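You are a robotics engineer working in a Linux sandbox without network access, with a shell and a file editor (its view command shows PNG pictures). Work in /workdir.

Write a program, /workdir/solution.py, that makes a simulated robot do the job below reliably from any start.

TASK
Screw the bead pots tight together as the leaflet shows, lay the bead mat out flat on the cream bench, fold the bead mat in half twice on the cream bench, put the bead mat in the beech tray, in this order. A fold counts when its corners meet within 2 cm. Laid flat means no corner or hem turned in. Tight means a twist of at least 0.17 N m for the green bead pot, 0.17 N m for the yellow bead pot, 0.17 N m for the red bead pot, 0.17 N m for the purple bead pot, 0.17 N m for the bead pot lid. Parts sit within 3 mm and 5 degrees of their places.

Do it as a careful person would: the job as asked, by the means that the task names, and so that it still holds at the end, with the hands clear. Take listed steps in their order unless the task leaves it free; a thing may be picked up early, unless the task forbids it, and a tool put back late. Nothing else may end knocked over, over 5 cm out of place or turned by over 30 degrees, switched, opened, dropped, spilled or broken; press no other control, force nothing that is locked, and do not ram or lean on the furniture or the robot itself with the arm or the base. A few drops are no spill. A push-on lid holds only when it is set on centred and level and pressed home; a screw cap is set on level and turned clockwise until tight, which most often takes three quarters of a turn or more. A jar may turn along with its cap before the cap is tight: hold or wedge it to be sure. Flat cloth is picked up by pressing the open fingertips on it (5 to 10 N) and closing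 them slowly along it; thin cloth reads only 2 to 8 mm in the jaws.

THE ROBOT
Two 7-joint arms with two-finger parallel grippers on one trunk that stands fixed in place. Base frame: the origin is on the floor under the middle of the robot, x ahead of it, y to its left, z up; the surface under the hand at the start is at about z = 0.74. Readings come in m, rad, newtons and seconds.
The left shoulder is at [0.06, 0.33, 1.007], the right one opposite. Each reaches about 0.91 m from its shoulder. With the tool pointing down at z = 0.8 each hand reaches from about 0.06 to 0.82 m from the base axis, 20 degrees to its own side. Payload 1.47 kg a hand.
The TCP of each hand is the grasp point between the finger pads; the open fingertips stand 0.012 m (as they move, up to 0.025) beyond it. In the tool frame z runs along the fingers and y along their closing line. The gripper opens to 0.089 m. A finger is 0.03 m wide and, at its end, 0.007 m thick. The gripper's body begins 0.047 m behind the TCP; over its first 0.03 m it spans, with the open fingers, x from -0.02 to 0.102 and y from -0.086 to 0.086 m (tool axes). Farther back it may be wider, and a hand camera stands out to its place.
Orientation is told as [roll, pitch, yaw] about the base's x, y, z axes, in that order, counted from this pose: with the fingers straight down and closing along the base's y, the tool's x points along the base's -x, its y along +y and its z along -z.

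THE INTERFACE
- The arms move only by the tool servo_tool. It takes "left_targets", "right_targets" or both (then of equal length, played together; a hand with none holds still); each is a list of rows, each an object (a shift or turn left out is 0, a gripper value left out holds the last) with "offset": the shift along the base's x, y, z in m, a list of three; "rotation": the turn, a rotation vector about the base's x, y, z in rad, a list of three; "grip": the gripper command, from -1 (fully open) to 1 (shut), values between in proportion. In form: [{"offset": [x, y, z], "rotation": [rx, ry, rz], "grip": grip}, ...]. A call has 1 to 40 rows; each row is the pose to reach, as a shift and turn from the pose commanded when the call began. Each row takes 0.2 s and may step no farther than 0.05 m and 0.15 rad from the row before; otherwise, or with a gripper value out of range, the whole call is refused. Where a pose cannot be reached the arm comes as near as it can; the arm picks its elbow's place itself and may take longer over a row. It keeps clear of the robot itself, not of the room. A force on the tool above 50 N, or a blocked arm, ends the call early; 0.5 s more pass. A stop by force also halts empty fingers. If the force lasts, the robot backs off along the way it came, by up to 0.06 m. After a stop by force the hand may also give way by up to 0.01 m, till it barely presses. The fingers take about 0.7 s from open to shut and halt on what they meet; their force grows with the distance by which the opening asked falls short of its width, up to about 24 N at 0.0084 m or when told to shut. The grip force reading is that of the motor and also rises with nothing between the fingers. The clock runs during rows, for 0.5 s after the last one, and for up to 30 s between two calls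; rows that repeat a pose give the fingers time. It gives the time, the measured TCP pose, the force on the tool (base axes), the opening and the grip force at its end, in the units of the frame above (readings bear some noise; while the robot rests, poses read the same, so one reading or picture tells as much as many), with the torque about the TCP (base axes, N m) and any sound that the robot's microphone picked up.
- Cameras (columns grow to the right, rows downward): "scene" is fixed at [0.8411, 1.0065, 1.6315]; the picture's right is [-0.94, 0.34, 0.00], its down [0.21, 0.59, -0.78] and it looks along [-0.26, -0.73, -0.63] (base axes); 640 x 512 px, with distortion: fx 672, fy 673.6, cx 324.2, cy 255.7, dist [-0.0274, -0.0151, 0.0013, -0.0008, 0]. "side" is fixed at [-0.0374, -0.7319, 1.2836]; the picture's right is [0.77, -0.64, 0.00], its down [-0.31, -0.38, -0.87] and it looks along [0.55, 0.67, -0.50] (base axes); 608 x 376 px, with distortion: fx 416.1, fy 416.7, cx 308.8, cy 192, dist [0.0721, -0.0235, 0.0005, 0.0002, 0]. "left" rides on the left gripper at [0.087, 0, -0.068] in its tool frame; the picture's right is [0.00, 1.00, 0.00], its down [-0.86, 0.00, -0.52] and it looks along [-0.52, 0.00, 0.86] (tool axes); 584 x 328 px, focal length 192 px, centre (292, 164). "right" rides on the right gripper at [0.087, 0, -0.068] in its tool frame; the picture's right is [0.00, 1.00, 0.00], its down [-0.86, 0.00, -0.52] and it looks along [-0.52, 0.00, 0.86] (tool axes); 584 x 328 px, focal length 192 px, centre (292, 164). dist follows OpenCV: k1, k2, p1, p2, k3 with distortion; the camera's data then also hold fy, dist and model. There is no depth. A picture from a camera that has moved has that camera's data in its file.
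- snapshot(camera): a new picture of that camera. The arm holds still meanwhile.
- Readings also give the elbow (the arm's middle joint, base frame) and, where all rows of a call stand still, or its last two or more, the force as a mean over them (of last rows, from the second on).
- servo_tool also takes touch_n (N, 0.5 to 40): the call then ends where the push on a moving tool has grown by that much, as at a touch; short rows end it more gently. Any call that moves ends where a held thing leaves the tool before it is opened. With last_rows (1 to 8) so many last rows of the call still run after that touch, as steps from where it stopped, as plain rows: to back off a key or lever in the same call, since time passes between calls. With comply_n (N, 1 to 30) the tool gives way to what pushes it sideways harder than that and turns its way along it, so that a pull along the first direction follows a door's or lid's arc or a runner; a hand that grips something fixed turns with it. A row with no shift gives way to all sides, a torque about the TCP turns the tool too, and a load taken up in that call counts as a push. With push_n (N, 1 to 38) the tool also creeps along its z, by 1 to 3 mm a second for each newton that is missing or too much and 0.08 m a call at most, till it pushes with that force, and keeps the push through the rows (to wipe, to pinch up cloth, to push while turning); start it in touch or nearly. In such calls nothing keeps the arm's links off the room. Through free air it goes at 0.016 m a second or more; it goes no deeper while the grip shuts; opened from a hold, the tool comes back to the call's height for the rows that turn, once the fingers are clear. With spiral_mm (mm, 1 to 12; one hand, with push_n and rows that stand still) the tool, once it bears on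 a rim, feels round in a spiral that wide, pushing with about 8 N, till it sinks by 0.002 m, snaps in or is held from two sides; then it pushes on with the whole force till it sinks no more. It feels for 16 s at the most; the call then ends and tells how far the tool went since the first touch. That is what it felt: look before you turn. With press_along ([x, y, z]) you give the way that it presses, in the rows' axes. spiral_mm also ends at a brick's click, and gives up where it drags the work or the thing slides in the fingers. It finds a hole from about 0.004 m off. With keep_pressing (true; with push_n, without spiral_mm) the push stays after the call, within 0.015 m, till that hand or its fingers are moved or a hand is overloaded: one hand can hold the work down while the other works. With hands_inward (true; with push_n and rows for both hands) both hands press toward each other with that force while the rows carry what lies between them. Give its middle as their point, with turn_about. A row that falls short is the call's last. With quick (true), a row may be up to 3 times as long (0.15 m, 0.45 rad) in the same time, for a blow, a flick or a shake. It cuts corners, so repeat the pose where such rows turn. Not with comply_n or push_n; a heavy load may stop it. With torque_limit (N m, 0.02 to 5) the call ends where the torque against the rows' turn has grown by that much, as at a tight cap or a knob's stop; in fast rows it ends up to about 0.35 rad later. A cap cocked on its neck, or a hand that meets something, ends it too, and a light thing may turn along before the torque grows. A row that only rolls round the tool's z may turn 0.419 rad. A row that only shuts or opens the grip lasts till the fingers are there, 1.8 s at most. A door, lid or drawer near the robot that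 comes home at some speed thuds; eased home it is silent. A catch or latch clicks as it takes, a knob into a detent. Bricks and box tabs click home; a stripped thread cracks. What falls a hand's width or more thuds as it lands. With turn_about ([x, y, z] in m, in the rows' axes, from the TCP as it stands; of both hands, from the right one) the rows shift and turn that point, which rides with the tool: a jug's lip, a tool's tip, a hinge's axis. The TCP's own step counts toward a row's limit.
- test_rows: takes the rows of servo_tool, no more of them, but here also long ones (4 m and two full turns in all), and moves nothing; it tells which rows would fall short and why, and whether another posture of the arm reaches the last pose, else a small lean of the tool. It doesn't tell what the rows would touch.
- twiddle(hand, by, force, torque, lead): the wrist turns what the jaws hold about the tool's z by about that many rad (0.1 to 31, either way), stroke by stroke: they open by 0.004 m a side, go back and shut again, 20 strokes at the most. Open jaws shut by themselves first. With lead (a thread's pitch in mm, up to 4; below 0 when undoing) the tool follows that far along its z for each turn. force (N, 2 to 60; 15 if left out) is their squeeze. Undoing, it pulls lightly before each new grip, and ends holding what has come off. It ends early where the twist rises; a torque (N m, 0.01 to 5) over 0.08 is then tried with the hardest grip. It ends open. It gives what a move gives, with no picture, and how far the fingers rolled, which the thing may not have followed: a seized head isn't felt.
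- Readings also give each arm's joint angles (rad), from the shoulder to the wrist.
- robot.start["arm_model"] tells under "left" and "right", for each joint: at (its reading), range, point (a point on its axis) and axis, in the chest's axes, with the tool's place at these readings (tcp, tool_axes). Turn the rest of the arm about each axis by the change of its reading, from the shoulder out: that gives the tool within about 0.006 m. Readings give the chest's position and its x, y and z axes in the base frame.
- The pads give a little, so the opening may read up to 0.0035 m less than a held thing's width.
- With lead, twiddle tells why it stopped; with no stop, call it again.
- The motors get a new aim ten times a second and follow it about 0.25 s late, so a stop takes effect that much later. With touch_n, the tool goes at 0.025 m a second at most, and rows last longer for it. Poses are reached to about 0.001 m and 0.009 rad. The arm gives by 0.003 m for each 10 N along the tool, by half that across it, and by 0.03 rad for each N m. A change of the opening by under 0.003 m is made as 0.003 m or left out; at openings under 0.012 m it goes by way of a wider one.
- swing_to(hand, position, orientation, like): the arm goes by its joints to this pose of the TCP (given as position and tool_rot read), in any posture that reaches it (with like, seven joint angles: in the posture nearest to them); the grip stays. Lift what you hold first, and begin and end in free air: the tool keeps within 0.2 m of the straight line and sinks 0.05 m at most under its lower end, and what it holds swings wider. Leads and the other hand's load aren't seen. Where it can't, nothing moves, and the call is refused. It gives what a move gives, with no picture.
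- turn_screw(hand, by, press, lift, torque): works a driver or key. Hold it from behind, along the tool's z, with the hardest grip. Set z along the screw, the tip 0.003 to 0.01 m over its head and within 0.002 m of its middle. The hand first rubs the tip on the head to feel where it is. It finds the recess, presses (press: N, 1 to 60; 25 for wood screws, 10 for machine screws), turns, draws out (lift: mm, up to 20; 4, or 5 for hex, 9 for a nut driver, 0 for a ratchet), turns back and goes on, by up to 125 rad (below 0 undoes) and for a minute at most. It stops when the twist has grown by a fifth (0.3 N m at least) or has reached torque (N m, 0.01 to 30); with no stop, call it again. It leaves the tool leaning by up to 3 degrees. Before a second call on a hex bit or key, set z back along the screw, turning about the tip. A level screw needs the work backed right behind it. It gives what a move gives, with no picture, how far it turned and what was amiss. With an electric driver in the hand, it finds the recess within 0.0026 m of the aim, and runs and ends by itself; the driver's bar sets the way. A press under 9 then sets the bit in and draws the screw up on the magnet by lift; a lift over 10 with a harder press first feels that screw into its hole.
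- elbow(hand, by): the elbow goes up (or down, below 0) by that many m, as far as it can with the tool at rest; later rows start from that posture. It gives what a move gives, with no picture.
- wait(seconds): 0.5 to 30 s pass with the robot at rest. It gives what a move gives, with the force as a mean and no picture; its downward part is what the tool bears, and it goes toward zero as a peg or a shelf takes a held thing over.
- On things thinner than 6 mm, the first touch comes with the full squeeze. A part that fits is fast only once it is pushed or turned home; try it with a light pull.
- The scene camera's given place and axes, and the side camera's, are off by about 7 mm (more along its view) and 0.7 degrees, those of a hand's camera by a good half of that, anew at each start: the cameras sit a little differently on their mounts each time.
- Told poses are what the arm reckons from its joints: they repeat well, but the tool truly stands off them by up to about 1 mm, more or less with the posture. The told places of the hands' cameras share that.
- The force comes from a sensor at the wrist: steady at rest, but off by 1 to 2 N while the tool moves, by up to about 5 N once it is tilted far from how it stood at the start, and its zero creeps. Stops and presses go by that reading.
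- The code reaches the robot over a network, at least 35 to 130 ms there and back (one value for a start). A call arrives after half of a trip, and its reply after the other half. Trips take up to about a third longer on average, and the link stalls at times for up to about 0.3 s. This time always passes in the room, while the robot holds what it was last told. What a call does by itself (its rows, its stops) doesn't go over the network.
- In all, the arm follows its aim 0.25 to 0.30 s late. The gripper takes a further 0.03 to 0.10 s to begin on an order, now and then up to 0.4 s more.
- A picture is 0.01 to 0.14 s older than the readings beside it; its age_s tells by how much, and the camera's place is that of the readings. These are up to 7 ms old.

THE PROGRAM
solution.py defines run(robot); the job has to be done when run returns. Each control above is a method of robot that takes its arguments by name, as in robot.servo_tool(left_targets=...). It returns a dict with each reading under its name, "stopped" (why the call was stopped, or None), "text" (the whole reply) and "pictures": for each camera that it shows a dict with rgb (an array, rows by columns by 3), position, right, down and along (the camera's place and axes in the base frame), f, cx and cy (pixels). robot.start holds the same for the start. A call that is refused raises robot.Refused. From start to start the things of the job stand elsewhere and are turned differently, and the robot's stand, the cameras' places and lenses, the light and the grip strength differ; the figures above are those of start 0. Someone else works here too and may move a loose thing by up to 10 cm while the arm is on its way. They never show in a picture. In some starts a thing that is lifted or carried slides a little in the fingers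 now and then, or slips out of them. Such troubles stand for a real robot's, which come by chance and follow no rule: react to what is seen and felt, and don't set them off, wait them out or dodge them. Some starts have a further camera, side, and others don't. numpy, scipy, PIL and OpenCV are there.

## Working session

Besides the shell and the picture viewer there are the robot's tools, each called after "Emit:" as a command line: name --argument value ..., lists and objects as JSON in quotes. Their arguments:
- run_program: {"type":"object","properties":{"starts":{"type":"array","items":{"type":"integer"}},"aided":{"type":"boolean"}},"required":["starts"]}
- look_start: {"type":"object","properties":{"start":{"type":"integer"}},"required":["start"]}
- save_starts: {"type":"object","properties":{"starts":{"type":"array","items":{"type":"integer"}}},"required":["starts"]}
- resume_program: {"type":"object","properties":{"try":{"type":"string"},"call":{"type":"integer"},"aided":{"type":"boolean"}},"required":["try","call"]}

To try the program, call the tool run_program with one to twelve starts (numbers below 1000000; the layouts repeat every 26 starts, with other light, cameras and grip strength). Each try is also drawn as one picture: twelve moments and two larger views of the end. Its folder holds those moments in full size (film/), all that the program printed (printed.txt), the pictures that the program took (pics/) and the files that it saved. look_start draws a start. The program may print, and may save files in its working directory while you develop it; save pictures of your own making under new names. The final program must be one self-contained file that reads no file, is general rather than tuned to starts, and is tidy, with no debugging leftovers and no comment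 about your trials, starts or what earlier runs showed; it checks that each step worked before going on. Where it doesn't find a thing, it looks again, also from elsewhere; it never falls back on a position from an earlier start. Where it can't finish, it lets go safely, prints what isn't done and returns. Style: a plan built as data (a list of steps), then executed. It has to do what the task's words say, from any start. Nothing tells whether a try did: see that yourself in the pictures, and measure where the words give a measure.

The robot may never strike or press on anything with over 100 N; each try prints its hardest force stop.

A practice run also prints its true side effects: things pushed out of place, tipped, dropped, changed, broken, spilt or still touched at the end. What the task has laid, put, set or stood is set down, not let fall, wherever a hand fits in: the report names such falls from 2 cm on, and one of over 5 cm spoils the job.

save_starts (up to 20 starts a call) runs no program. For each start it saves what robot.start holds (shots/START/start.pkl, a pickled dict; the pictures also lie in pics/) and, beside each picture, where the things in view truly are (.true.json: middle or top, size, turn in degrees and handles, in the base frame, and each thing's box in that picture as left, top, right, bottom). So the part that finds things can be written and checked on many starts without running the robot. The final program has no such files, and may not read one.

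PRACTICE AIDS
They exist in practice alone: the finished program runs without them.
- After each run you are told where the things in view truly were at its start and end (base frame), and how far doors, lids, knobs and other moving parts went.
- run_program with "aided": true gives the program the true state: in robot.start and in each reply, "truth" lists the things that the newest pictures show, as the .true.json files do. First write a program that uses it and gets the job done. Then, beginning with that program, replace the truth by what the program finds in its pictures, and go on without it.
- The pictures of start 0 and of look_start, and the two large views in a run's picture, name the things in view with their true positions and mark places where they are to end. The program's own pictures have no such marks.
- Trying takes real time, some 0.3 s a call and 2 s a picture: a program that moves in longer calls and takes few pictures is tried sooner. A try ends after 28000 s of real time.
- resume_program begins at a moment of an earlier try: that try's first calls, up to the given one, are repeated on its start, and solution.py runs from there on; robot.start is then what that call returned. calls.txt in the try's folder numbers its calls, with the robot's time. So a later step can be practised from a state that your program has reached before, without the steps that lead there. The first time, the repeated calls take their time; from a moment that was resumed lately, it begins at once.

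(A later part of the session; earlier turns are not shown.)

```bash
cd /workdir/dev; cat src/80_mat.py src/35_shape.py
```

```text
# ---------------------------------------------------------------- laying the mat flat

MAT_DIAGONAL = math.hypot(MAT_LONG, MAT_SHORT)
TIP_DEPTH = 0.026
LAYING_MOVES = 24


def square_to(way):
    return np.array([-way[1], way[0]])


def tip_pinch(xy, inward):
    return Pinch(xy + TIP_DEPTH * inward, square_to(inward), 0.044)


def hem_pinch(tip, partner):
    """A pinch by a corner that closes along the hem which leads to another corner."""
    arm, other = tip.arms_toward(partner)
    along = unit(partner - tip.xy)
    inward = square_to(along) * np.sign(square_to(along) @ other)
    along = arm if abs(arm @ inward) < 0.2 else along
    return Pinch(tip.xy + 0.046 * along + 0.018 * inward, -along, 0.04, one_sided=True)


def loose_tip(worker, shape):
    """The tip of a heap that is most likely a corner of the mat and that the left hand can get at."""
    scene = worker.scene

    def merit(tip):
        inside = tip.xy + TIP_DEPTH * tip.inward
        cramped = max(0.06 - scene.gap(np.array([*above(inside, 0.02), 0.0])), 0, scene.bench.outside(inside) + 0.02)
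        trails = tip.angle < 2.0 and tip.inward @ worker.trailing < -0.6
        return (dist(tip.xy, shape.centre) - 0.04 * max(tip.angle - 1.6, 0) + 0.12 * trails - 3 * cramped
                + 3 * min(spare_reach("left", above(inside, 0.03)), 0))

    return max(shape.tips(widest=math.pi), key=merit)


def trail_out(worker, tip):
    """Hangs the mat by a tip and trails it out to the left; returns the tip at its far end."""
    arms, scene = worker.arms, worker.scene
    end = np.array([scene.bench.low[0] + 0.14, min(scene.bench.high[1] - 0.07, mat_line(scene) + 0.36)])
    worker.rest("right")
    pinch(worker, {"left": tip_pinch(tip.xy, tip.inward)})
    hang_by_one(worker, "left", end - 0.52 * ALONG_Y, MAT_DIAGONAL + 0.005, -math.pi / 2 - heading(tip.inward))
    lay_down(worker, "left", end, ALONG_Y, 0.52)
    shape = outline_of_mat(worker, look_down(worker, {"right": end - 0.36 * ALONG_Y}))
    if not shape.found:
        raise Setback("the bead mat's far end is not to be seen")
    return max(shape.tips(widest=math.pi), key=lambda far: dist(far.xy, arms.at("left")[:2]))


def hang_diagonal(worker, shape):
    """Finds a diagonal by trailing the mat, draws it taut and lays it down, so that the other corners trail."""
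    tip = trail_out(worker, loose_tip(worker, shape))
    diagonal = worker.arms.at("left")[:2] - tip.xy
    if diagonal[1] < 0.2:
        raise Setback("the bead mat stays bunched up")
    pinch(worker, {"right": tip_pinch(tip.xy, unit(tip.inward + unit(diagonal)))})
    hang_by_two(worker, 0.1, 0.26, slack=0.012)
    draw_taut(worker, MAT_DIAGONAL - 2 * TIP_DEPTH - 0.008, 2.0)
    draw_along(worker, ((-0.05, 0.26), (-0.05, 0.16), (0.1, 0.06), (0.225, DRAG_HEIGHT)))
    spread_out(worker, SIDES)


def hem_flaw(hem):
    """How unlike a long hem that lies straight the line between two tips is."""
    left, right = hem
    bends = [math.acos(min(tip.arms_toward(other.xy)[0] @ unit(other.xy - tip.xy), 1)) for tip, other in (hem, hem[::-1])]
    return (sum(bends) + 0.7 * sum(abs(tip.angle - math.pi / 2) for tip in hem)
            + 15 * abs(dist(left.xy, right.xy) - MAT_LONG + 0.005))


def crossing(hem, other):
    """Where two hems cross, well away from their ends; or None."""
    a, b, c, d = (tip.xy for tip in (*hem, *other))
    shares = np.linalg.lstsq(np.array([b - a, c - d]).T, c - a, rcond=None)[0]
    return a + shares[0] * (b - a) if np.abs(shares - 0.5).max() < 0.42 else None


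def hem_shows(view, hem, notch):
    """How clearly a hem shows, near a notch in the outline, as a dark line on the layer under it."""
    way, cell = unit(hem[0].xy - hem[1].xy), 0.0006
    along, across = np.meshgrid(np.arange(-0.1, 0.1, cell), np.arange(-0.016, 0.016, cell), indexing="ij")
    points = above(notch + along[..., None] * way + across[..., None] * square_to(way), 0.003)
    on_mat = ndimage.minimum_filter(view.sample(mat_share(view) * view.clear, points) > 0.6, 15)
    lines = on_mat * ndimage.gaussian_filter(view.sample(view.light, points), (2, 1.6), order=(0, 2))
    best = np.zeros(lines.shape[1])
    for row in lines[::5]:
        best = ndimage.maximum_filter1d(best, 3) + row
    note("shows", round(best.max(), 3), hem[0].xy.round(2), hem[1].xy.round(2))  # dev
    return best.max()


def graspable(scene, hem):
    """Whether two corners lie so that each hand can get at one."""
    left, right = (tip.xy for tip in hem)
    return (dist(left, right) > 0.26 and unit(left - right)[1] > 0.4
            and all(scene.bench.outside(tip.xy + TIP_DEPTH * tip.inward) < -0.008
                    and spare_reach(side, above(tip.xy, 0.03)) > -0.08 for side, tip in zip(SIDES, hem)))


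def free_hem(worker, shape):
    """Two corners, the left one first, with a long hem between them that nothing lies on; or None."""
    def flaw(hem):
        return hem_flaw(hem) + 0.8 * (worker.trailing @ (hem[0].xy + hem[1].xy - 2 * shape.centre) < 0)

    hems = sorted(itertools.combinations(sorted(shape.tips(), key=lambda tip: -tip.xy[1]), 2), key=flaw)
    note("hems", [(round(float(flaw(hem)), 2), (hem[0].xy * 100).round().tolist(), (hem[1].xy * 100).round().tolist()) for hem in hems[:2]])  # dev
    if not hems or flaw(hems[0]) > 2.0:
        return None
    best = hems[0]
    for rival in hems[1:]:
        notch = crossing(best, rival)
        if notch is not None and hem_flaw(rival) < 2.6 and 0.4 < shape.share < 0.7:
            view = look_down(worker, {"left" if notch[1] > 0 else "right": notch}, 0.085)[0]
            show_notch(view, notch)  # dev
            best = max((best, rival), key=lambda hem: hem_shows(view, hem, notch))
            break
    return best if graspable(worker.scene, best) else None


def lay_by_hem(worker, shape, hem, overturn=False):
    """Hangs the mat by a long hem and lays it out with that hem leading, if need be on its other face."""
    left, right = hem
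    near = square_to(left.xy - right.xy) @ (shape.centre - right.xy) < 0 and not overturn
    pinch(worker, {"left": hem_pinch(left, right.xy), "right": hem_pinch(right, left.xy)})
    hang_by_two(worker, 0.32 if near else 0.1, 0.28, slack=0.012)
    draw_taut(worker, MAT_LONG - 0.06, 1.2)
    if near:
        draw_along(worker, ((0.32, 0.27), (0.2, 0.2), (0.07, DRAG_HEIGHT + 0.012), (0.045, DRAG_HEIGHT)))
        spread_out(worker, SIDES)
    elif overturn:
        draw_along(worker, ((-0.07, 0.27), (-0.07, 0.19), (0.17, 0.07), (0.25, 0.055)))
        release(worker, SIDES)
    else:
        draw_along(worker, ((-0.03, 0.27), (-0.03, 0.17), (0.17, DRAG_HEIGHT + 0.012), (0.275, DRAG_HEIGHT)))
        spread_out(worker, SIDES)


def scrape(worker, shape, hem):
    """Draws the mat by its sound hem over the bench's edge, which opens a flap under it or turns that one up."""
    left, right = hem
    lay_by_hem(worker, shape, hem, overturn=square_to(left.xy - right.xy) @ (shape.centre - right.xy) < 0)


def sound_hem(worker, shape):
    """The long hem that has no blunt corner, or None."""
    for ends in ([0, 1], [3, 2]):
        if not shape.blunt[ends].any():
            hem = tuple(min(shape.tips(), key=lambda tip: dist(tip.xy, corner)) for corner in shape.corners[ends])
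            if hem_flaw(hem) < 1.2 and graspable(worker.scene, hem):
                return hem
    return None


def brush(worker, shape):
    """Brushes outward just above the mat where most of a corner is missing, to turn back a flap that lies on top."""
    creases = [(shape.rim[np.argmin(np.linalg.norm(shape.rim - corner, axis=1))], corner) for corner in shape.box.corners]
    crease, corner = max(creases, key=lambda pair: dist(*pair))
    way, side = unit(corner - crease), "left" if corner[1] > shape.centre[1] else "right"
    worker.rest(other_side(side))
    poses = touch_poses(worker, {side: (2 * crease - corner - 0.035 * way, way)}, 0.0)
    touch_down(worker, poses)
    end = leaned(side, poses[side].over(corner))
    worker.arms.go(side, end, end.raised(0.07), step=0.012)


def smooth(worker, shape):
    """Strokes the two corners of the side that lacks most apart."""
    first = np.argmax(shape.lacks)
    ends = sorted(shape.corners[[first, (first + 1) % 4]], key=heading, reverse=True)
    strokes = {}
    for side, corner, other in zip(SIDES, ends, ends[::-1]):
        outward = unit(corner - shape.centre)
        strokes[side] = corner - 0.024 * outward, 0.03 * unit(unit(corner - other) + 0.25 * outward)
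    stroke(worker, strokes)


def next_move(worker, shape, moves, gained):
    """What to do next to a mat that has had some moves, with the arguments for it; None once it lies flat."""
    bench = worker.scene.bench
    strokes = len(list(itertools.takewhile(lambda move: move is smooth, reversed(moves))))
    spread = shape.share > 0.86 and bench.outside(shape.rim).max() < 0 and shape.rim[:, 0].max() < bench.low[0] + 0.34
    note("flat?", round(shape.share, 3), (shape.lacks * 1000).round(), round(shape.dents * 1000), shape.blunt * 1)  # dev
    if spread and shape.blunt.any():
        if moves[-1:] != [brush]:
            return brush, ()
        if scrape not in moves[-3:] and (hem := sound_hem(worker, shape)):
            return scrape, (hem,)
    elif spread:
        if shape.share > 0.955 and shape.lacks.max() < 0.013 + 0.001 * strokes and shape.dents < 0.009 + 0.001 * strokes:
            return None
        if strokes < 3 and shape.lacks.max() < 0.045:
            return smooth, ()
    hopeful = shape.share > 0.65 or moves[-1:] == [hang_diagonal] or (moves and gained)
    since = list(itertools.takewhile(lambda move: move is not hang_diagonal, reversed(moves)))
    if hopeful and since.count(lay_by_hem) < 4 and (hem := free_hem(worker, shape)):
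        return lay_by_hem, (hem,)
    return hang_diagonal, ()


def lay_flat(worker):
    """Hangs the mat by a diagonal, then by its long hems, and smooths it, till all of it lies open."""
    moves, share = [], 0.0
    for _ in range(LAYING_MOVES):
        shape = see_mat(worker)
        choice, share = next_move(worker, shape, moves, shape.share > share + 0.06), shape.share
        if choice is None:
            return
        move, arguments = choice
        moves.append(move)
        note("ACT", move.__name__.split("_")[-1])  # dev
        try:
            move(worker, shape, *arguments)
        except Setback as e:
            note("setback", e)  # dev
            abandon_mat(worker)
    raise Trouble("the bead mat would not lie flat")


# ---------------------------------------------------------------- folding the mat and putting it away

def check_fold(shape, size):
    """Layers that miss each other make the outline larger than the packet, or dent it."""
    over = shape.box.size - size
    note("folded?", (over * 1000).round(1), round(shape.share, 3), round(shape.dents * 1000), "GAP", gaps())  # dev
    if over.max() > 0.016 or over.min() < -0.022 or shape.dents > 0.016:
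        raise Setback("the corners of the fold do not meet")


def fold_lengthwise(worker):
    """Lifts the mat by its middle line, so that the halves hang together, and lays it down again."""
    near_left, near_right, far_right, far_left = see_mat(worker).corners
    ends = {"left": (near_left + far_left) / 2, "right": (near_right + far_right) / 2}
    along = unit(ends["left"] - ends["right"])
    pinch(worker, {side: Pinch(end - 0.02 * OUTWARD[side] * along + 0.003 * square_to(along), square_to(along))
                   for side, end in ends.items()})
    hang_by_two(worker, -0.03, 0.165)
    draw_along(worker, ((-0.03, 0.09), (0.055, DRAG_HEIGHT + 0.012), (0.24, DRAG_HEIGHT)))
    slip_off(worker, ALONG_X, 0.02)
    worker.trailing = unit(ALONG_Y - ALONG_X)
    check_fold(see_mat(worker), (MAT_LONG, MAT_SHORT / 2))


def tilted(pose, way, tilt):
    """The pose with the hand leaning forward along a way in which its jaws open, so that the fingers point back."""
    return replace(pose, pitch=0.0, roll=-tilt * np.sign(toward(pose.yaw + math.pi / 2) @ way))


def draw_off(worker, width):
    """Opens the leaning right hand a little and draws it off the fold."""
    arms = worker.arms
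    pose = arms.pose("right")
    arms.go("right", pose.raised(0.003, width=width / 2), pose.raised(0.005, width=width), settle=1)
    back = replace(pose, at=pose.raised(0.005).at - 0.06 * pose.axes[:, 2])
    arms.go("right", back, back.raised(0.06), back.raised(0.1, roll=0.0), step=0.02)
    worker.pinches.clear()


def fold_across(worker):
    """Gathers the strip's middle into an arch of both layers, lifts it and lays it with the fold toward the tray."""
    arms, scene = worker.arms, worker.scene
    strip = see_mat(worker).box
    end = np.array([np.clip(scene.tray.centre[0], *scene.bench.low[0] + np.array([0.13, 0.2])), mat_line(scene) - 0.1])
    worker.rest("left")
    pinch(worker, {"right": Pinch(strip.place((F2["along"], F2["across"])), toward(strip.yaw), F2["width"], yaw=F2["yaw"])}, force=F2["force"])
    note("arched", mat_state(True))  # dev
    hang_by_one(worker, "right", end + 0.23 * ALONG_Y, MAT_LONG / 2 + 0.01, math.pi / 2 - strip.yaw)
    note("hung", mat_state(True))  # dev
    pose = arms.pose("right")
    stations = ((0.21, 0.165, 0.1), (0.14, 0.125, 0.5), (0.05, 0.06, 0.9), (0.0, 0.038, 1.0))
    move_mat(worker, {"right": [tilted(pose.over(end + back * ALONG_Y, height), -ALONG_Y, share * F2["tilt"])
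                                for back, height, share in stations]}, step=0.02, settle=1, upright=False)
    note("laid", mat_state(True))  # dev
    scene.mat_at = end + 0.08 * ALONG_Y
    draw_off(worker, 0.03)
    check_fold(see_mat(worker), (MAT_LONG / 2, MAT_SHORT / 2))


def put_in_tray(worker):
    """Takes the packet by its fold and draws it over the tray's rim, so that its layers trail together."""
    arms, tray = worker.arms, worker.scene.tray
    packet = see_mat(worker).box
    ways = [(toward(tray.yaw + turn * math.pi / 2), tray.size[turn % 2]) for turn in range(4)]
    way, length = min(ways, key=lambda option: option[0][1])
    spine, lead = packet.place((-packet.size[0] / 2, 0.0)), -toward(packet.yaw)
    end = tray.centre + way * min(MAT_LONG / 4, length / 2 - 0.035)
    worker.rest("left")
    yaw = min(yaws_like("right", spine, packet.yaw + math.pi / 2, math.pi), key=lambda yaw: abs(yaw - F2["yaw"]))
    pose = tilted(Pose(above(spine + F2["short"] * lead, 0.043), yaw, width=0.05), lead, 0.98)
    bring_hands(worker, {"right": pose.over(pose.at[:2] + 0.04 * lead, 0.11)})
    arms.go("right", pose.over(pose.at[:2] + 0.035 * lead), pose, step=0.015, settle=1)
    arms.go("right", *(pose.raised(-0.008 * share, width=0.05 * (1 - share)) for share in (0.25, 0.5, 0.75, 1.0)), settle=3)
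    worker.pinches["right"] = Pinch(spine, lead)
    note("taken", arms.opening("right"), arms.read("right", "ft_force"), mat_state(True))  # dev
    pose = arms.pose("right")
    over = pose.over(end, yaw=pose.yaw + wrap(heading(-way) - packet.yaw))
    move_mat(worker, {"right": [pose.over(spine + 0.04 * lead, 0.09), over.over(end - 0.2 * way, 0.09),
                                over.over(end - 0.1 * way, 0.09), over.over(end - 0.02 * way, 0.065), over.over(end, 0.056)]},
             step=0.018, settle=1, upright=False)
    note("laid", arms.read("right", "ft_force"), mat_state(True))  # dev
    draw_off(worker, 0.026)
    worker.scene.mat_at = tray.centre
    shape = see_mat(worker, TRAY_FLOOR + 0.004)
    note("in tray", tray.outside(shape.rim).max())  # dev
    check_fold(shape, (MAT_LONG / 2, MAT_SHORT / 2))


F2 = dict(along=0.0, across=-0.008, width=0.085, force=12, yaw=-3.14, tilt=1.1, short=0.002)
# ---------------------------------------------------------------- the mat's outline

@dataclass(frozen=True)
class Tip:
    """A corner of the mat's outline, with the two ways in which the outline leaves it."""
    xy: np.ndarray
    arms: np.ndarray

    @property
    def inward(self):
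        return unit(self.arms.sum(0))

    @property
    def angle(self):
        return math.acos(np.clip(self.arms[0] @ self.arms[1], -1, 1))

    def arms_toward(self, xy):
        """The arms, that one first which points more nearly at a place."""
        return self.arms[np.argsort(-self.arms @ (xy - self.xy))]


class Shape:
    """The mat's outline on the bench, from the cells that it covers in every view."""

    def __init__(self, views, grid, height=0.002):
        points = above(grid.points, height)
        share = np.min([np.where(view.sample(view.clear, points) > 0.99, view.sample(mat_share(view), points), np.inf)
                        for view in views], axis=0)
        self.grid, self.unseen = grid, np.isinf(share)
        covered = cv2.GaussianBlur(np.where(self.unseen, 0, share).astype(np.float32), (0, 0), 0.7) > 0.5
        self.mask = ndimage.binary_fill_holes(largest_patch(covered))
        self.share = self.mask.sum() * grid.cell ** 2 / (MAT_LONG * MAT_SHORT)
        contours = cv2.findContours(self.mask.astype(np.uint8), cv2.RETR_EXTERNAL, cv2.CHAIN_APPROX_NONE)[0]
        self.rim = grid.place(contours[0][:, 0, ::-1]) if contours else np.zeros((1, 2))

    @property
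    def found(self):
        return self.share > 0.1

    @property
    def whole(self):
        """Whether the views show the mat and all of its rim."""
        return self.found and (ndimage.binary_dilation(self.mask, iterations=2) & self.unseen).sum() < 12

    @property
    def centre(self):
        return self.grid.points[self.mask].mean(0)

    @property
    def box(self):
        """The least rectangle about the outline; its longer side comes first and points to the left."""
        centre, size, degrees = cv2.minAreaRect(self.rim.astype(np.float32))
        return Box(np.array(centre), np.sort(size)[::-1], math.radians(degrees + 90 * (size[1] > size[0])) % math.pi)

    @property
    def corners(self):
        """The outermost points toward the box's corners: near left, near right, far right and far left."""
        local = self.box.local(self.rim)
        return self.rim[[np.argmax(local @ signs) for signs in ((1, 1), (-1, 1), (-1, -1), (1, -1))]]

    @property
    def lacks(self):
        """By how much the sides are shorter than the mat's: near, right, far and left."""
        return np.tile((MAT_LONG, MAT_SHORT), 2) - np.linalg.norm(self.corners - np.roll(self.corners, -1, 0), axis=1)

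    @property
    def dents(self):
        """How far the outline strays from the straight lines between its corners."""
        quad = self.corners.astype(np.float32)
        return max(abs(cv2.pointPolygonTest(quad, tuple(point), True)) for point in self.rim)

    @property
    def blunt(self):
        """Which of the corners are not sharp, as one is that is turned in."""
        sharp = self.tips(widest=1.95)
        return np.array([not any(dist(tip.xy, corner) < 0.01 for tip in sharp) for corner in self.corners])

    def tips(self, span=0.03, widest=2.3):
        """The outline's corners, the sharpest first."""
        count = round(span / self.grid.cell / 1.1)
        ahead, behind = (np.roll(self.rim, shift, 0) - self.rim for shift in (-count, count))
        angles = (np.arctan2(*behind.T[::-1]) - np.arctan2(*ahead.T[::-1])) % math.tau
        if cv2.contourArea(self.rim.astype(np.float32), oriented=True) < 0:
            angles = math.tau - angles
        angles = ndimage.gaussian_filter1d(angles, 1.0, mode="wrap")
        sharpest = (angles == ndimage.minimum_filter1d(angles, 2 * count - 1, mode="wrap")) & (angles < widest)
        return [Tip(self.rim[i], np.array([unit(ahead[i]), unit(behind[i])]))
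                for i in sorted(np.flatnonzero(sharpest), key=lambda i: angles[i])]


def largest_patch(mask):
    labels, count = ndimage.label(mask)
    return labels == 1 + np.argmax(np.bincount(labels.ravel(), minlength=2)[1:]) if count else mask
```

```bash
cd /workdir/dev; cat src/40_scene.py src/50_worker.py devlog.py
```

```text
# ---------------------------------------------------------------- room to move

# Balls that cover a hand, in tool axes: x, y, z, radius, and the share of the opening that adds to y.
HAND_BALLS = np.array(
    [(x, sign * y, z, radius, sign * 0.5) for sign in (1, -1) for x, y, z, radius in (
        (0.009, 0.005, 0.016, 0.006), (-0.009, 0.005, 0.016, 0.006), (0.008, 0.007, 0.002, 0.009),
        (-0.008, 0.007, 0.002, 0.009), (0.0, 0.014, -0.022, 0.018), (0.0, 0.026, -0.048, 0.020))]
    + [(x, y, -0.072, 0.026, 0.0) for x in (0.04, 0.078) for y in (-0.02, 0.02)]
    + [(0.0, y, -0.075, 0.028, 0.0) for y in (-0.04, 0.0, 0.04)]
    + [(-0.032, y, -0.098, 0.024, 0.0) for y in (-0.015, 0.015)]
    + [(0.0, 0.0, z, 0.047, 0.0) for z in (-0.135, -0.17, -0.21, -0.25)])
MARGIN = 0.014
MAT_HEIGHT = 0.065


def hand_balls(poses, width, hang=0.0):
    """Balls (x, y, z, radius) that cover a hand at each pose, with a round load that hangs so far under it."""
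    at = np.array([pose.at for pose in poses])[:, None]
    axes = Rotation.from_euler("xyz", [pose.angles for pose in poses]).as_matrix() @ TOOL_DOWN
    centres = at + (HAND_BALLS[:, :3] + np.outer(HAND_BALLS[:, 4], (0, width, 0))) @ axes.transpose(0, 2, 1)
    radii = HAND_BALLS[:, 3]
    if hang:
        rims = np.array([(*(POT_RADIUS * toward(angle)), -depth) for angle in np.arange(10) * math.tau / 10
                         for depth in np.arange(hang, 0.0, -0.03)])
        centres, radii = np.concatenate([centres, at + rims], 1), np.concatenate([radii, np.full(len(rims), 0.001)])
    return np.concatenate([centres, np.broadcast_to(radii[:, None], (*centres.shape[:2], 1))], -1)


def apart(balls, others):
    """The gap between each ball of one set and each of another."""
    return np.linalg.norm(balls[..., None, :3] - others[:, :3], axis=-1) - balls[..., 3:] - others[:, 3]


def prism_gap(aside, over):
    """The distance from an upright solid, given that from its side and that from its top."""
    return np.hypot(np.maximum(aside, 0), np.maximum(over, 0)) + np.minimum(np.maximum(aside, over), 0)


class Scene:
    """What is known of the things on the bench. The tower is listed under its lowest part."""

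    def __init__(self, bench, leaflet, tray):
        self.bench, self.leaflet, self.tray = bench, leaflet, tray
        self.grid = Grid(bench.low, bench.high, 0.005)
        self.from_mat = np.ones(self.grid.points.shape[:2])
        self.mat_at = bench.centre - (0.1, 0.0)
        self.places = {}
        self.stack = [BLUE]

    def note_mat(self, covered):
        if covered.any():
            self.from_mat = ndimage.distance_transform_edt(~covered) * self.grid.cell
            self.mat_at = self.grid.points[covered].mean(0)

    def stack_of(self, part):
        return self.stack if part is BLUE else [part]

    def top_of(self, part):
        """The topmost part of what stands in this part's place, and the height of its foot."""
        return levels(self.stack_of(part))[0]

    def height(self, part):
        top, foot = self.top_of(part)
        return foot + top.height

    def gap(self, balls, ignore=None):
        """Each ball's distance from the nearest hard thing."""
        xy, height = balls[..., :2], balls[..., 2] - BENCH_Z
        depth, across = np.moveaxis(self.leaflet.local(xy), -1, 0)
        face = 0.86 * (0.6 * height - depth - LEAFLET_DEPTH / 2)
        gaps = [prism_gap(prism_gap(np.abs(across) - LEAFLET_WIDTH / 2, face), height - LEAFLET_HEIGHT),
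                prism_gap(self.tray.outside(xy), height - TRAY_HEIGHT)]
        gaps += [prism_gap(np.linalg.norm(xy - place, axis=-1) - POT_RADIUS, height - self.height(part))
                 for part, place in self.places.items() if part is not ignore]
        return np.min(gaps, axis=0) - balls[..., 3]

    def mat_gap(self, balls):
        aside = self.grid.value(self.from_mat, np.clip(balls[..., :2], self.grid.low, self.grid.points[-1, -1]))
        return prism_gap(aside, balls[..., 2] - BENCH_Z - MAT_HEIGHT) - balls[..., 3]

    def room(self, xy, ignore=None):
        """How far a place is from other things and from the bench's edge."""
        low = np.concatenate([above(xy, 0.0), np.zeros((*xy.shape[:-1], 1))], -1)
        return np.min([self.gap(low, ignore), self.mat_gap(low), -self.bench.outside(xy)], axis=0)


def ways(start, goal):
    """Lists of poses that lead from one pose to another: straight, or level by way of one point."""
    yield [goal]
    rings = [end.at[:2] + radius * toward(angle) for end, radius in ((goal, 0.11), (goal, 0.17), (start, 0.13))
             for angle in np.arange(10) * math.tau / 10]
    for level in (0.0, 0.035, 0.065, 0.11, 0.17, 0.23):
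        level += min(start.height, goal.height)
        first, second = max(level, start.height), max(level, goal.height)
        for via in (start.at[:2], goal.at[:2], *rings):
            for turned in (goal, start):
                yield [start.over(start.at, first), turned.over(via, first), turned.over(via, second),
                       goal.over(goal.at, second), goal]


def way_cost(start, way, loaded):
    """Its length; with a load, the stretches count more the higher they run."""
    return sum((dist(a.at, b.at) + 0.03 * dist(a.angles, b.angles)) * (1 + loaded * 12 * (a.height + b.height))
               for a, b in zip([start, *way], way))


def route(scene, side, start, goal, width, hang, other):
    """The cheapest way that keeps clear of the things and of the balls of the other hand, or None."""
    def gaps(poses):
        balls = hand_balls(poses, width, hang)
        return np.stack([scene.gap(balls).min(1), scene.mat_gap(balls).min(1), apart(balls, other).min((1, 2)) - 0.02])

    ends = gaps([start, goal])
    for way in sorted(ways(start, goal), key=lambda way: way_cost(start, way, bool(hang))):
        if not all(pose.at[0] > 0.2 and reaches(side, pose) for pose in way[1:-1]):
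            continue
        poses = [pose for a, b in zip([start, *way], way) for pose in a.blend(b, a.steps_to(b, 0.015, 0.2))]
        away = np.array([[dist(pose.at, end.at) for pose in poses] for end in (start, goal)])
        needed = np.minimum(MARGIN, (ends[:, :, None] + 0.15 * np.maximum(away - 0.04, 0)).min(1) - 0.002)
        if (gaps(poses) >= needed).all():
            return way
    return None


# ---------------------------------------------------------------- the worker

def other_side(side):
    return SIDES[1 - SIDES.index(side)]


class Worker:
    """The robot together with what it has learnt of the scene."""

    def __init__(self, robot):
        self.arms = Arms(robot)
        self.cameras = {side: Camera(robot.start["pictures"][side]) for side in SIDES}
        self.sightings, self.landmarks = [], {}
        self.scene = None
        self.hang = dict.fromkeys(SIDES, 0.0)
        self.pinches = {}
        self.trailing = np.zeros(2)

    def look(self, side):
        view = View(self.arms.robot.snapshot(camera=side)["pictures"][side], self.cameras[side])
        if self.scene:
            view.hide(leaflet_corners(self.scene.leaflet))
        return view

    def balls(self, side):
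        return hand_balls([self.arms.pose(side)], self.arms.opening(side), self.hang[side])[0]

    def travel(self, side, goal, settle=1):
        """Moves a hand through free air; returns why it stopped early, if it did."""
        arms = self.arms
        width = max(arms.opening(side), goal.width or 0.0)
        way = route(self.scene, side, arms.pose(side), goal, width, self.hang[side], self.balls(other_side(side)))
        if way is None:
            raise Trouble(f"the {side} hand finds no free way")
        note("travel", side, [(p.at.round(3).tolist(), round(p.yaw, 1)) for p in way])  # dev
        way = [replace(pose, width=goal.width) for pose in way]
        stopped = arms.go(side, *way, step=0.03 if self.hang[side] else 0.04, settle=settle)
        if stopped == "out of reach" and arms.awkward(side) and not self.hang[side]:
            arms.resettle(side, self.rest_pose(side).at)
        note("   travel end", arms.read(side, "elbow"), arms.read(side, "joint angles"))  # dev
        if not self.hang[side]:
            arms.raise_elbow(side)
        return stopped

    def rest_pose(self, side):
        outward = OUTWARD[side]
        aside = np.clip(outward * self.scene.bench.centre[1] + 0.55, 0.15, 0.6)
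        return Pose(above((0.3, outward * aside), 0.23), outward * 0.9, width=FULL_OPENING)

    def rest(self, side):
        if dist(self.arms.at(side), self.rest_pose(side).at) > 0.03:
            self.travel(side, self.rest_pose(side), settle=0)

    def outline(self, view, part, guess):
        return Outline(view, self.scene.stack_of(part), guess)

    def outline_place(self, view, part, guess, reach=0.012):
        """The exact place of a part, or of the tower, that stands near a guess, or None."""
        xy, contrast = self.outline(view, part, guess).fit(reach)
        DEV["n"] > 13 and note("   fit", part.name, contrast)  # dev
        return xy if contrast > 0.17 and np.abs(xy - guess).max() < reach else None

    def add_sighting(self, view, part, xy):
        landmark = self.landmarks.setdefault(part, len(self.sightings))
        self.sightings.append(Sighting(view, landmark, xy, *self.outline(view, part, xy).stretches(xy)))

    def calibrate(self):
        if self.sightings:
            places = calibrate(list(self.cameras.values()), self.sightings)
            self.scene.places.update({part: places[landmark] for part, landmark in self.landmarks.items()})

    def moved(self, part, xy=None):
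        """Notes a part's new place, or that it has none."""
        self.landmarks.pop(part, None)
        self.scene.places.pop(part, None)
        if xy is not None:
            self.scene.places[part] = np.array(xy[:2])

    def recognise(self, views, part, grid):
        free = (self.scene.leaflet.outside(grid.points) > 0.01) & (self.scene.bench.outside(grid.points) < -0.012)
        return spot(views, self.scene.stack_of(part), grid, free)

    def keep_track(self, view, part):
        """Notes it if a view shows that a part was moved; returns how surely it shows the part."""
        last = self.scene.places[part]
        xy, sure = self.recognise([view], part, Grid.around(last, 0.16, 0.003))
        if dist(xy, last) > 0.03 and sure > 0.6:
            note("moved", part.name, last, xy, sure)  # dev
            self.moved(part, xy)
        return (xy, sure) if dist(xy, self.scene.places[part]) < 0.03 else (last, 0.0)

    def locate(self, side, part, close=False):
        """Looks at a part from where the hand is and keeps track of its neighbours; returns its place or None."""
        view = self.look(side)
        for neighbour, xy in list(self.scene.places.items()):
            if neighbour is not part and dist(xy, self.arms.at(side)[:2]) < 0.2:
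                self.keep_track(view, neighbour)
        for neighbour, xy in self.scene.places.items():
            if dist(xy, view.origin[:2]) < dist(self.scene.places[part], view.origin[:2]):
                view.hide(can_corners(xy, self.scene.height(neighbour)))
        if self.hang[side]:
            view.hide(can_corners(self.arms.at(side)[:2], 0.02) + (0, 0, self.arms.pose(side).height - self.hang[side]))
        xy = self.outline_place(view, part, self.scene.places[part], 0.009) if close else None
        if xy is None and not self.hang[side]:
            rough, sure = self.keep_track(view, part)
            xy = self.outline_place(view, part, rough, 0.014) if sure > 0.42 else None
        if xy is None:
            return None
        if dist(xy, self.scene.places[part]) > 0.005:
            self.moved(part, xy)
        self.add_sighting(view, part, xy)
        self.calibrate()
        self.scene.places[part] = self.outline(view, part, xy).fit(0.004)[0]
        return self.scene.places[part]

    def lookouts(self):
        """Poses from which the hands, between them, see the whole bench."""
        near, middle = self.scene.bench.low[0], self.scene.bench.centre[1]
        for forward, aside in ((0.2, 0.3), (0.2, 0.0), (0.2, -0.3), (0.36, 0.42), (0.36, -0.42), (0.08, 0.12)):
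            xy = np.array([near + forward, middle + aside])
            side = "left" if xy[1] > -0.02 else "right"
            while not reaches(side, Pose(above(xy, 0.22), 0.0)):
                xy += 0.02 * unit(SHOULDER[side][:2] - xy)
            yield side, Pose(above(xy, 0.22), bearing(side, xy) + OUTWARD[side] * 0.1, 0.15, FULL_OPENING)

    def search(self, part):
        """Looks round the bench till a part is seen."""
        for side in SIDES:
            if self.arms.pose(side).height < 0.2:
                self.arms.go(side, self.arms.pose(side).over(self.arms.at(side), 0.21))
        views, grid = [], Grid(self.scene.bench.low, self.scene.bench.high, 0.003)
        for side, pose in self.lookouts():
            self.rest(other_side(side))
            self.travel(side, pose)
            views.append(self.look(side))
            xy, sure = self.recognise(views, part, grid)
            note("search", part.name, xy, sure)  # dev
            if sure > 0.62:
                break
        if sure < 0.35:
            raise Trouble(f"the {part.name} is nowhere to be seen")
        self.moved(part, xy)

    def map_mat(self, views):
        """Notes where the heaped mat lies."""
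        scene = self.scene
        covered = fused(views, scene.grid, mat_share, 0.02)[0] > 0.45
        if BLUE in scene.places:
            covered &= np.linalg.norm(scene.grid.points - scene.places[BLUE], axis=-1) > 0.036
        scene.note_mat(largest_patch(covered & (scene.leaflet.outside(scene.grid.points) > 0)))


def survey(worker):
    """Looks over the bench from several sides, finds the things and calibrates the hands' cameras."""
    arms = worker.arms
    views = [View(arms.robot.start["pictures"][side], worker.cameras[side]) for side in SIDES]
    middle = (arms.at("left")[1] + arms.at("right")[1]) / 2 - 0.04
    for side in SIDES:
        if arms.awkward(side):
            arms.resettle(side, arms.at(side) + (-0.03, OUTWARD[side] * 0.08, 0.05))
    for shift in (0.0, 0.08, -0.08):
        arms.follow({side: [Pose(above((0.42, middle + shift + OUTWARD[side] * 0.3), 0.27), 0.0, 0.25, FULL_OPENING)]
                     for side in SIDES}, settle=1)
        views += [worker.look(side) for side in SIDES]
        arms.follow({side: [Pose(above((0.47, middle + shift - 0.04 + OUTWARD[side] * 0.2), 0.17), OUTWARD[side] * 0.8)]
                     for side in SIDES})
        for turn in (2.2, 1.7):
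            arms.roll({side: OUTWARD[side] * turn for side in SIDES}, settle=1)
            views += [worker.look(side) for side in SIDES]
        arms.roll({side: OUTWARD[side] * -2.9 for side in SIDES})
        bench = find_bench(views)
        leaflet, tray = (find(views, bench) if bench else None for find in (find_leaflet, find_tray))
        if leaflet and tray:
            break
    else:
        raise Trouble("the bench, the leaflet or the tray is not to be seen")
    worker.scene = Scene(bench, leaflet, tray)
    for view in views:
        view.hide(leaflet_corners(leaflet))
    for part in TOWER:
        xy, sure = worker.recognise(views, part, Grid(bench.low, bench.high, 0.003))
        note("survey", part.name, xy, sure, off(part, xy))  # dev
        if sure > 0.45:
            worker.moved(part, xy)
            for view in views:
                if (exact := worker.outline_place(view, part, xy)) is not None:
                    worker.add_sighting(view, part, exact)
    worker.calibrate()
    worker.map_mat(views)
    for part in TOWER:
        if part not in worker.scene.places:
            worker.search(part)


import time, traceback, pickle
np.set_printoptions(precision=4, suppress=True, linewidth=200)
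DEV = {"truth": {}, "t": 0.0, "n": 0, "robot": None, "f": None, "pic": 0}
def note(*a):
    if DEV["f"] is None: DEV["f"] = open("log.txt", "w")
    print(f"[{DEV['n']} {DEV['t']:.0f}s]", *[round(x, 4) if isinstance(x, float) else x for x in a], file=DEV["f"], flush=True)
def off(part, xy):
    t = DEV["truth"].get(part.name)
    return None if t is None or xy is None else ("err", ((np.array(xy) - t["centre"][:2]) * 1000).round(1).tolist())
def state():
    if "truth" not in DEV["robot"].start: return ""
    DEV["robot"].snapshot(camera="left"); DEV["robot"].snapshot(camera="right")
    T = [DEV["truth"].get(p.name) for p in TOWER]; b = T[0]
    on = [t for t in T if t and dist(t["centre"][:2], b["centre"][:2]) < .03]
    return (f"B{[round(v * 1000) for v in np.subtract(b['centre'], (0, 0, .74))]}/{b['tilt']:.0f} ".replace(", ", ",") +
            " ".join(f"{(u['centre'][2] - l['centre'][2]) * 1000:.0f}:{(l['yaw'] - u['yaw']) % 360:.0f}" for l, u in zip(on, on[1:])) +
            f" top{((np.array(on[-1]['centre']) - b['centre'])[:2] * 1000).round().astype(int).tolist()}/{on[-1]['tilt']:.0f}")
class Proxy:
    def __init__(self, robot): self.r = robot; self.start = robot.start; self.Refused = robot.Refused; self.keep(robot.start)
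    def keep(self, r):
        for t in r.get("truth", []):
            if "centre" in t: DEV["truth"][t["name"]] = t
        DEV["t"] = r.get("time_s", DEV["t"])
    def __getattr__(self, name):
        def f(**k):
            r = getattr(self.r, name)(**k); DEV["n"] += 1; self.keep(r)
            if r.get("stopped") and "force on the tool changed" not in r["stopped"] and "torque" not in r["stopped"] or "out of reach" in r["text"]:
                note("  !", name, r.get("stopped"), [l for l in r["text"].splitlines() if "out of reach" in l])
            for l in r["text"].splitlines():
                if "sound" in l.lower() or "heard" in l.lower(): note("  ~", l)
            return r
        return f
_run = run
def run(robot):
    DEV["robot"] = Proxy(robot)
    try: MAIN(DEV["robot"])
    except Exception:
        note(traceback.format_exc()[-400:]); print(traceback.format_exc().splitlines()[-1])
    note("END", state(), "cpu", time.process_time())
MAIN = _run
def mat_truth():
    t = DEV["truth"].get("bead mat")
    return None if t is None else np.array(t["own_corners"]) - (0, 0, .74)
def mat_state(fresh=False):
    if "truth" not in DEV["robot"].start: return ""
    if fresh: DEV["robot"].snapshot(camera="scene")
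    t = DEV["truth"].get("bead mat"); c = mat_truth()
    d = lambda i, j: round(dist(c[i], c[j]) * 1000)
    return f"open {t['lies_open']} top {round((t['top_z'] - .74) * 1000)} d01,23,03,12,02,13 {[d(0,1), d(2,3), d(0,3), d(1,2), d(0,2), d(1,3)]} " + str((c * 1000).round().astype(int).tolist()).replace(" ", "")
def show(worker, views, shape, tag=None):
    c = shape.centre if shape.found else np.array([.45, 0]); g = Grid.around(c, (.18, .24), .0012)
    im = np.dstack([fused(views[:1], g, lambda v: v.rgb[..., k])[0] for k in range(3)]); seen = views[0].sample(views[0].clear, above(g.points, 0.)) > .9
    im[~seen] = np.dstack([fused(views, g, lambda v: v.rgb[..., k])[0] for k in range(3)])[~seen]
    im = np.ascontiguousarray((255 * (im / 255).clip(0, 1) ** .75).astype(np.uint8)); px = lambda p: tuple(((np.array(p)[:2] - g.low) / g.cell)[::-1].round().astype(int).tolist())
    for p in shape.rim[::4]: cv2.circle(im, px(p), 0, (255, 255, 255), -1)
    for t in shape.tips(): cv2.circle(im, px(t.xy), 5, (0, 0, 0), 1)
    if mat_truth() is not None:
        for q, col in zip(mat_truth(), [(255, 0, 0), (0, 255, 0), (255, 255, 0), (255, 0, 255)]): cv2.circle(im, px(q), 2, col, -1)
    cv2.imwrite(f"m{DEV['n']:03d}.png", im[::-1, ::-1, ::-1])
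    g = Grid.around(c, (.2, .3), .002); P = above(g.points, .002)
    np.savez_compressed(f"o{DEV['n']:03d}.npz", low=g.low, truth=mat_truth() if mat_truth() is not None else np.zeros((4, 3)), origins=[v.origin for v in views],
        maps=[np.where(v.sample(v.clear, P) > .99, np.clip(v.sample(mat_share(v), P), 0, 2) * 100, 255).astype(np.uint8) for v in views])
    note("mat", "area", round(shape.share, 3), shape.whole, mat_state())
def bare_worker(robot):
    """a worker for resumed experiments: the scene from the truth"""
    class R: pass
    start = dict(robot.start); start["pictures"] = {s: robot.snapshot(camera=s)["pictures"][s] for s in SIDES}; robot.start = start
    w = Worker(robot); r = robot.snapshot(camera="scene"); T = {t["name"] + "/top" * ("top" in t): t for t in r["truth"]}
    T.update(DEV["truth"]); T.setdefault("beech tray", {"centre": [.418, -.386], "yaw": -90})
    b = Box(np.array(T["cream bench/top"]["top"][:2]), BENCH_SIZE); t = T["beech tray"]
    w.scene = Scene(b, Box(np.array([b.low[0] + .388 + LEAFLET_DEPTH / 2, b.centre[1]]), np.array([LEAFLET_DEPTH, LEAFLET_WIDTH])),
                    Box(np.array(t["centre"][:2]), TRAY_SIZE, math.radians(t["yaw"] + 90)))
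    if BLUE.name in T and LID.name in T and dist(T[BLUE.name]["centre"][:2], T[LID.name]["centre"][:2]) < .02:
        w.scene.stack = list(TOWER); w.scene.places[BLUE] = np.array(T[BLUE.name]["centre"][:2])
    w.scene.mat_at = np.array(T['bead mat']['centre'][:2])
    return w
def show_notch(view, notch):
    g2 = Grid.around(notch, (.09, .12), .0006); L = view.sample(view.light, above(g2.points, .003))
    im = np.clip(128 + (ndimage.gaussian_filter(L, 1) - ndimage.gaussian_filter(L, 8)) * 1200, 0, 255).astype(np.uint8)
    cv2.imwrite(f"m{DEV['n']:03d}.png", np.dstack([im] * 3)[::-1, ::-1])
def gaps():
    c = mat_truth()
    if c is None: return None
    D = [[dist(a, b) for b in c] for a in c]
    return round(1000 * (max(D[0][3], D[1][2]) if D[0][1] > .25 and D[2][3] > .25 else np.max(D)))
```

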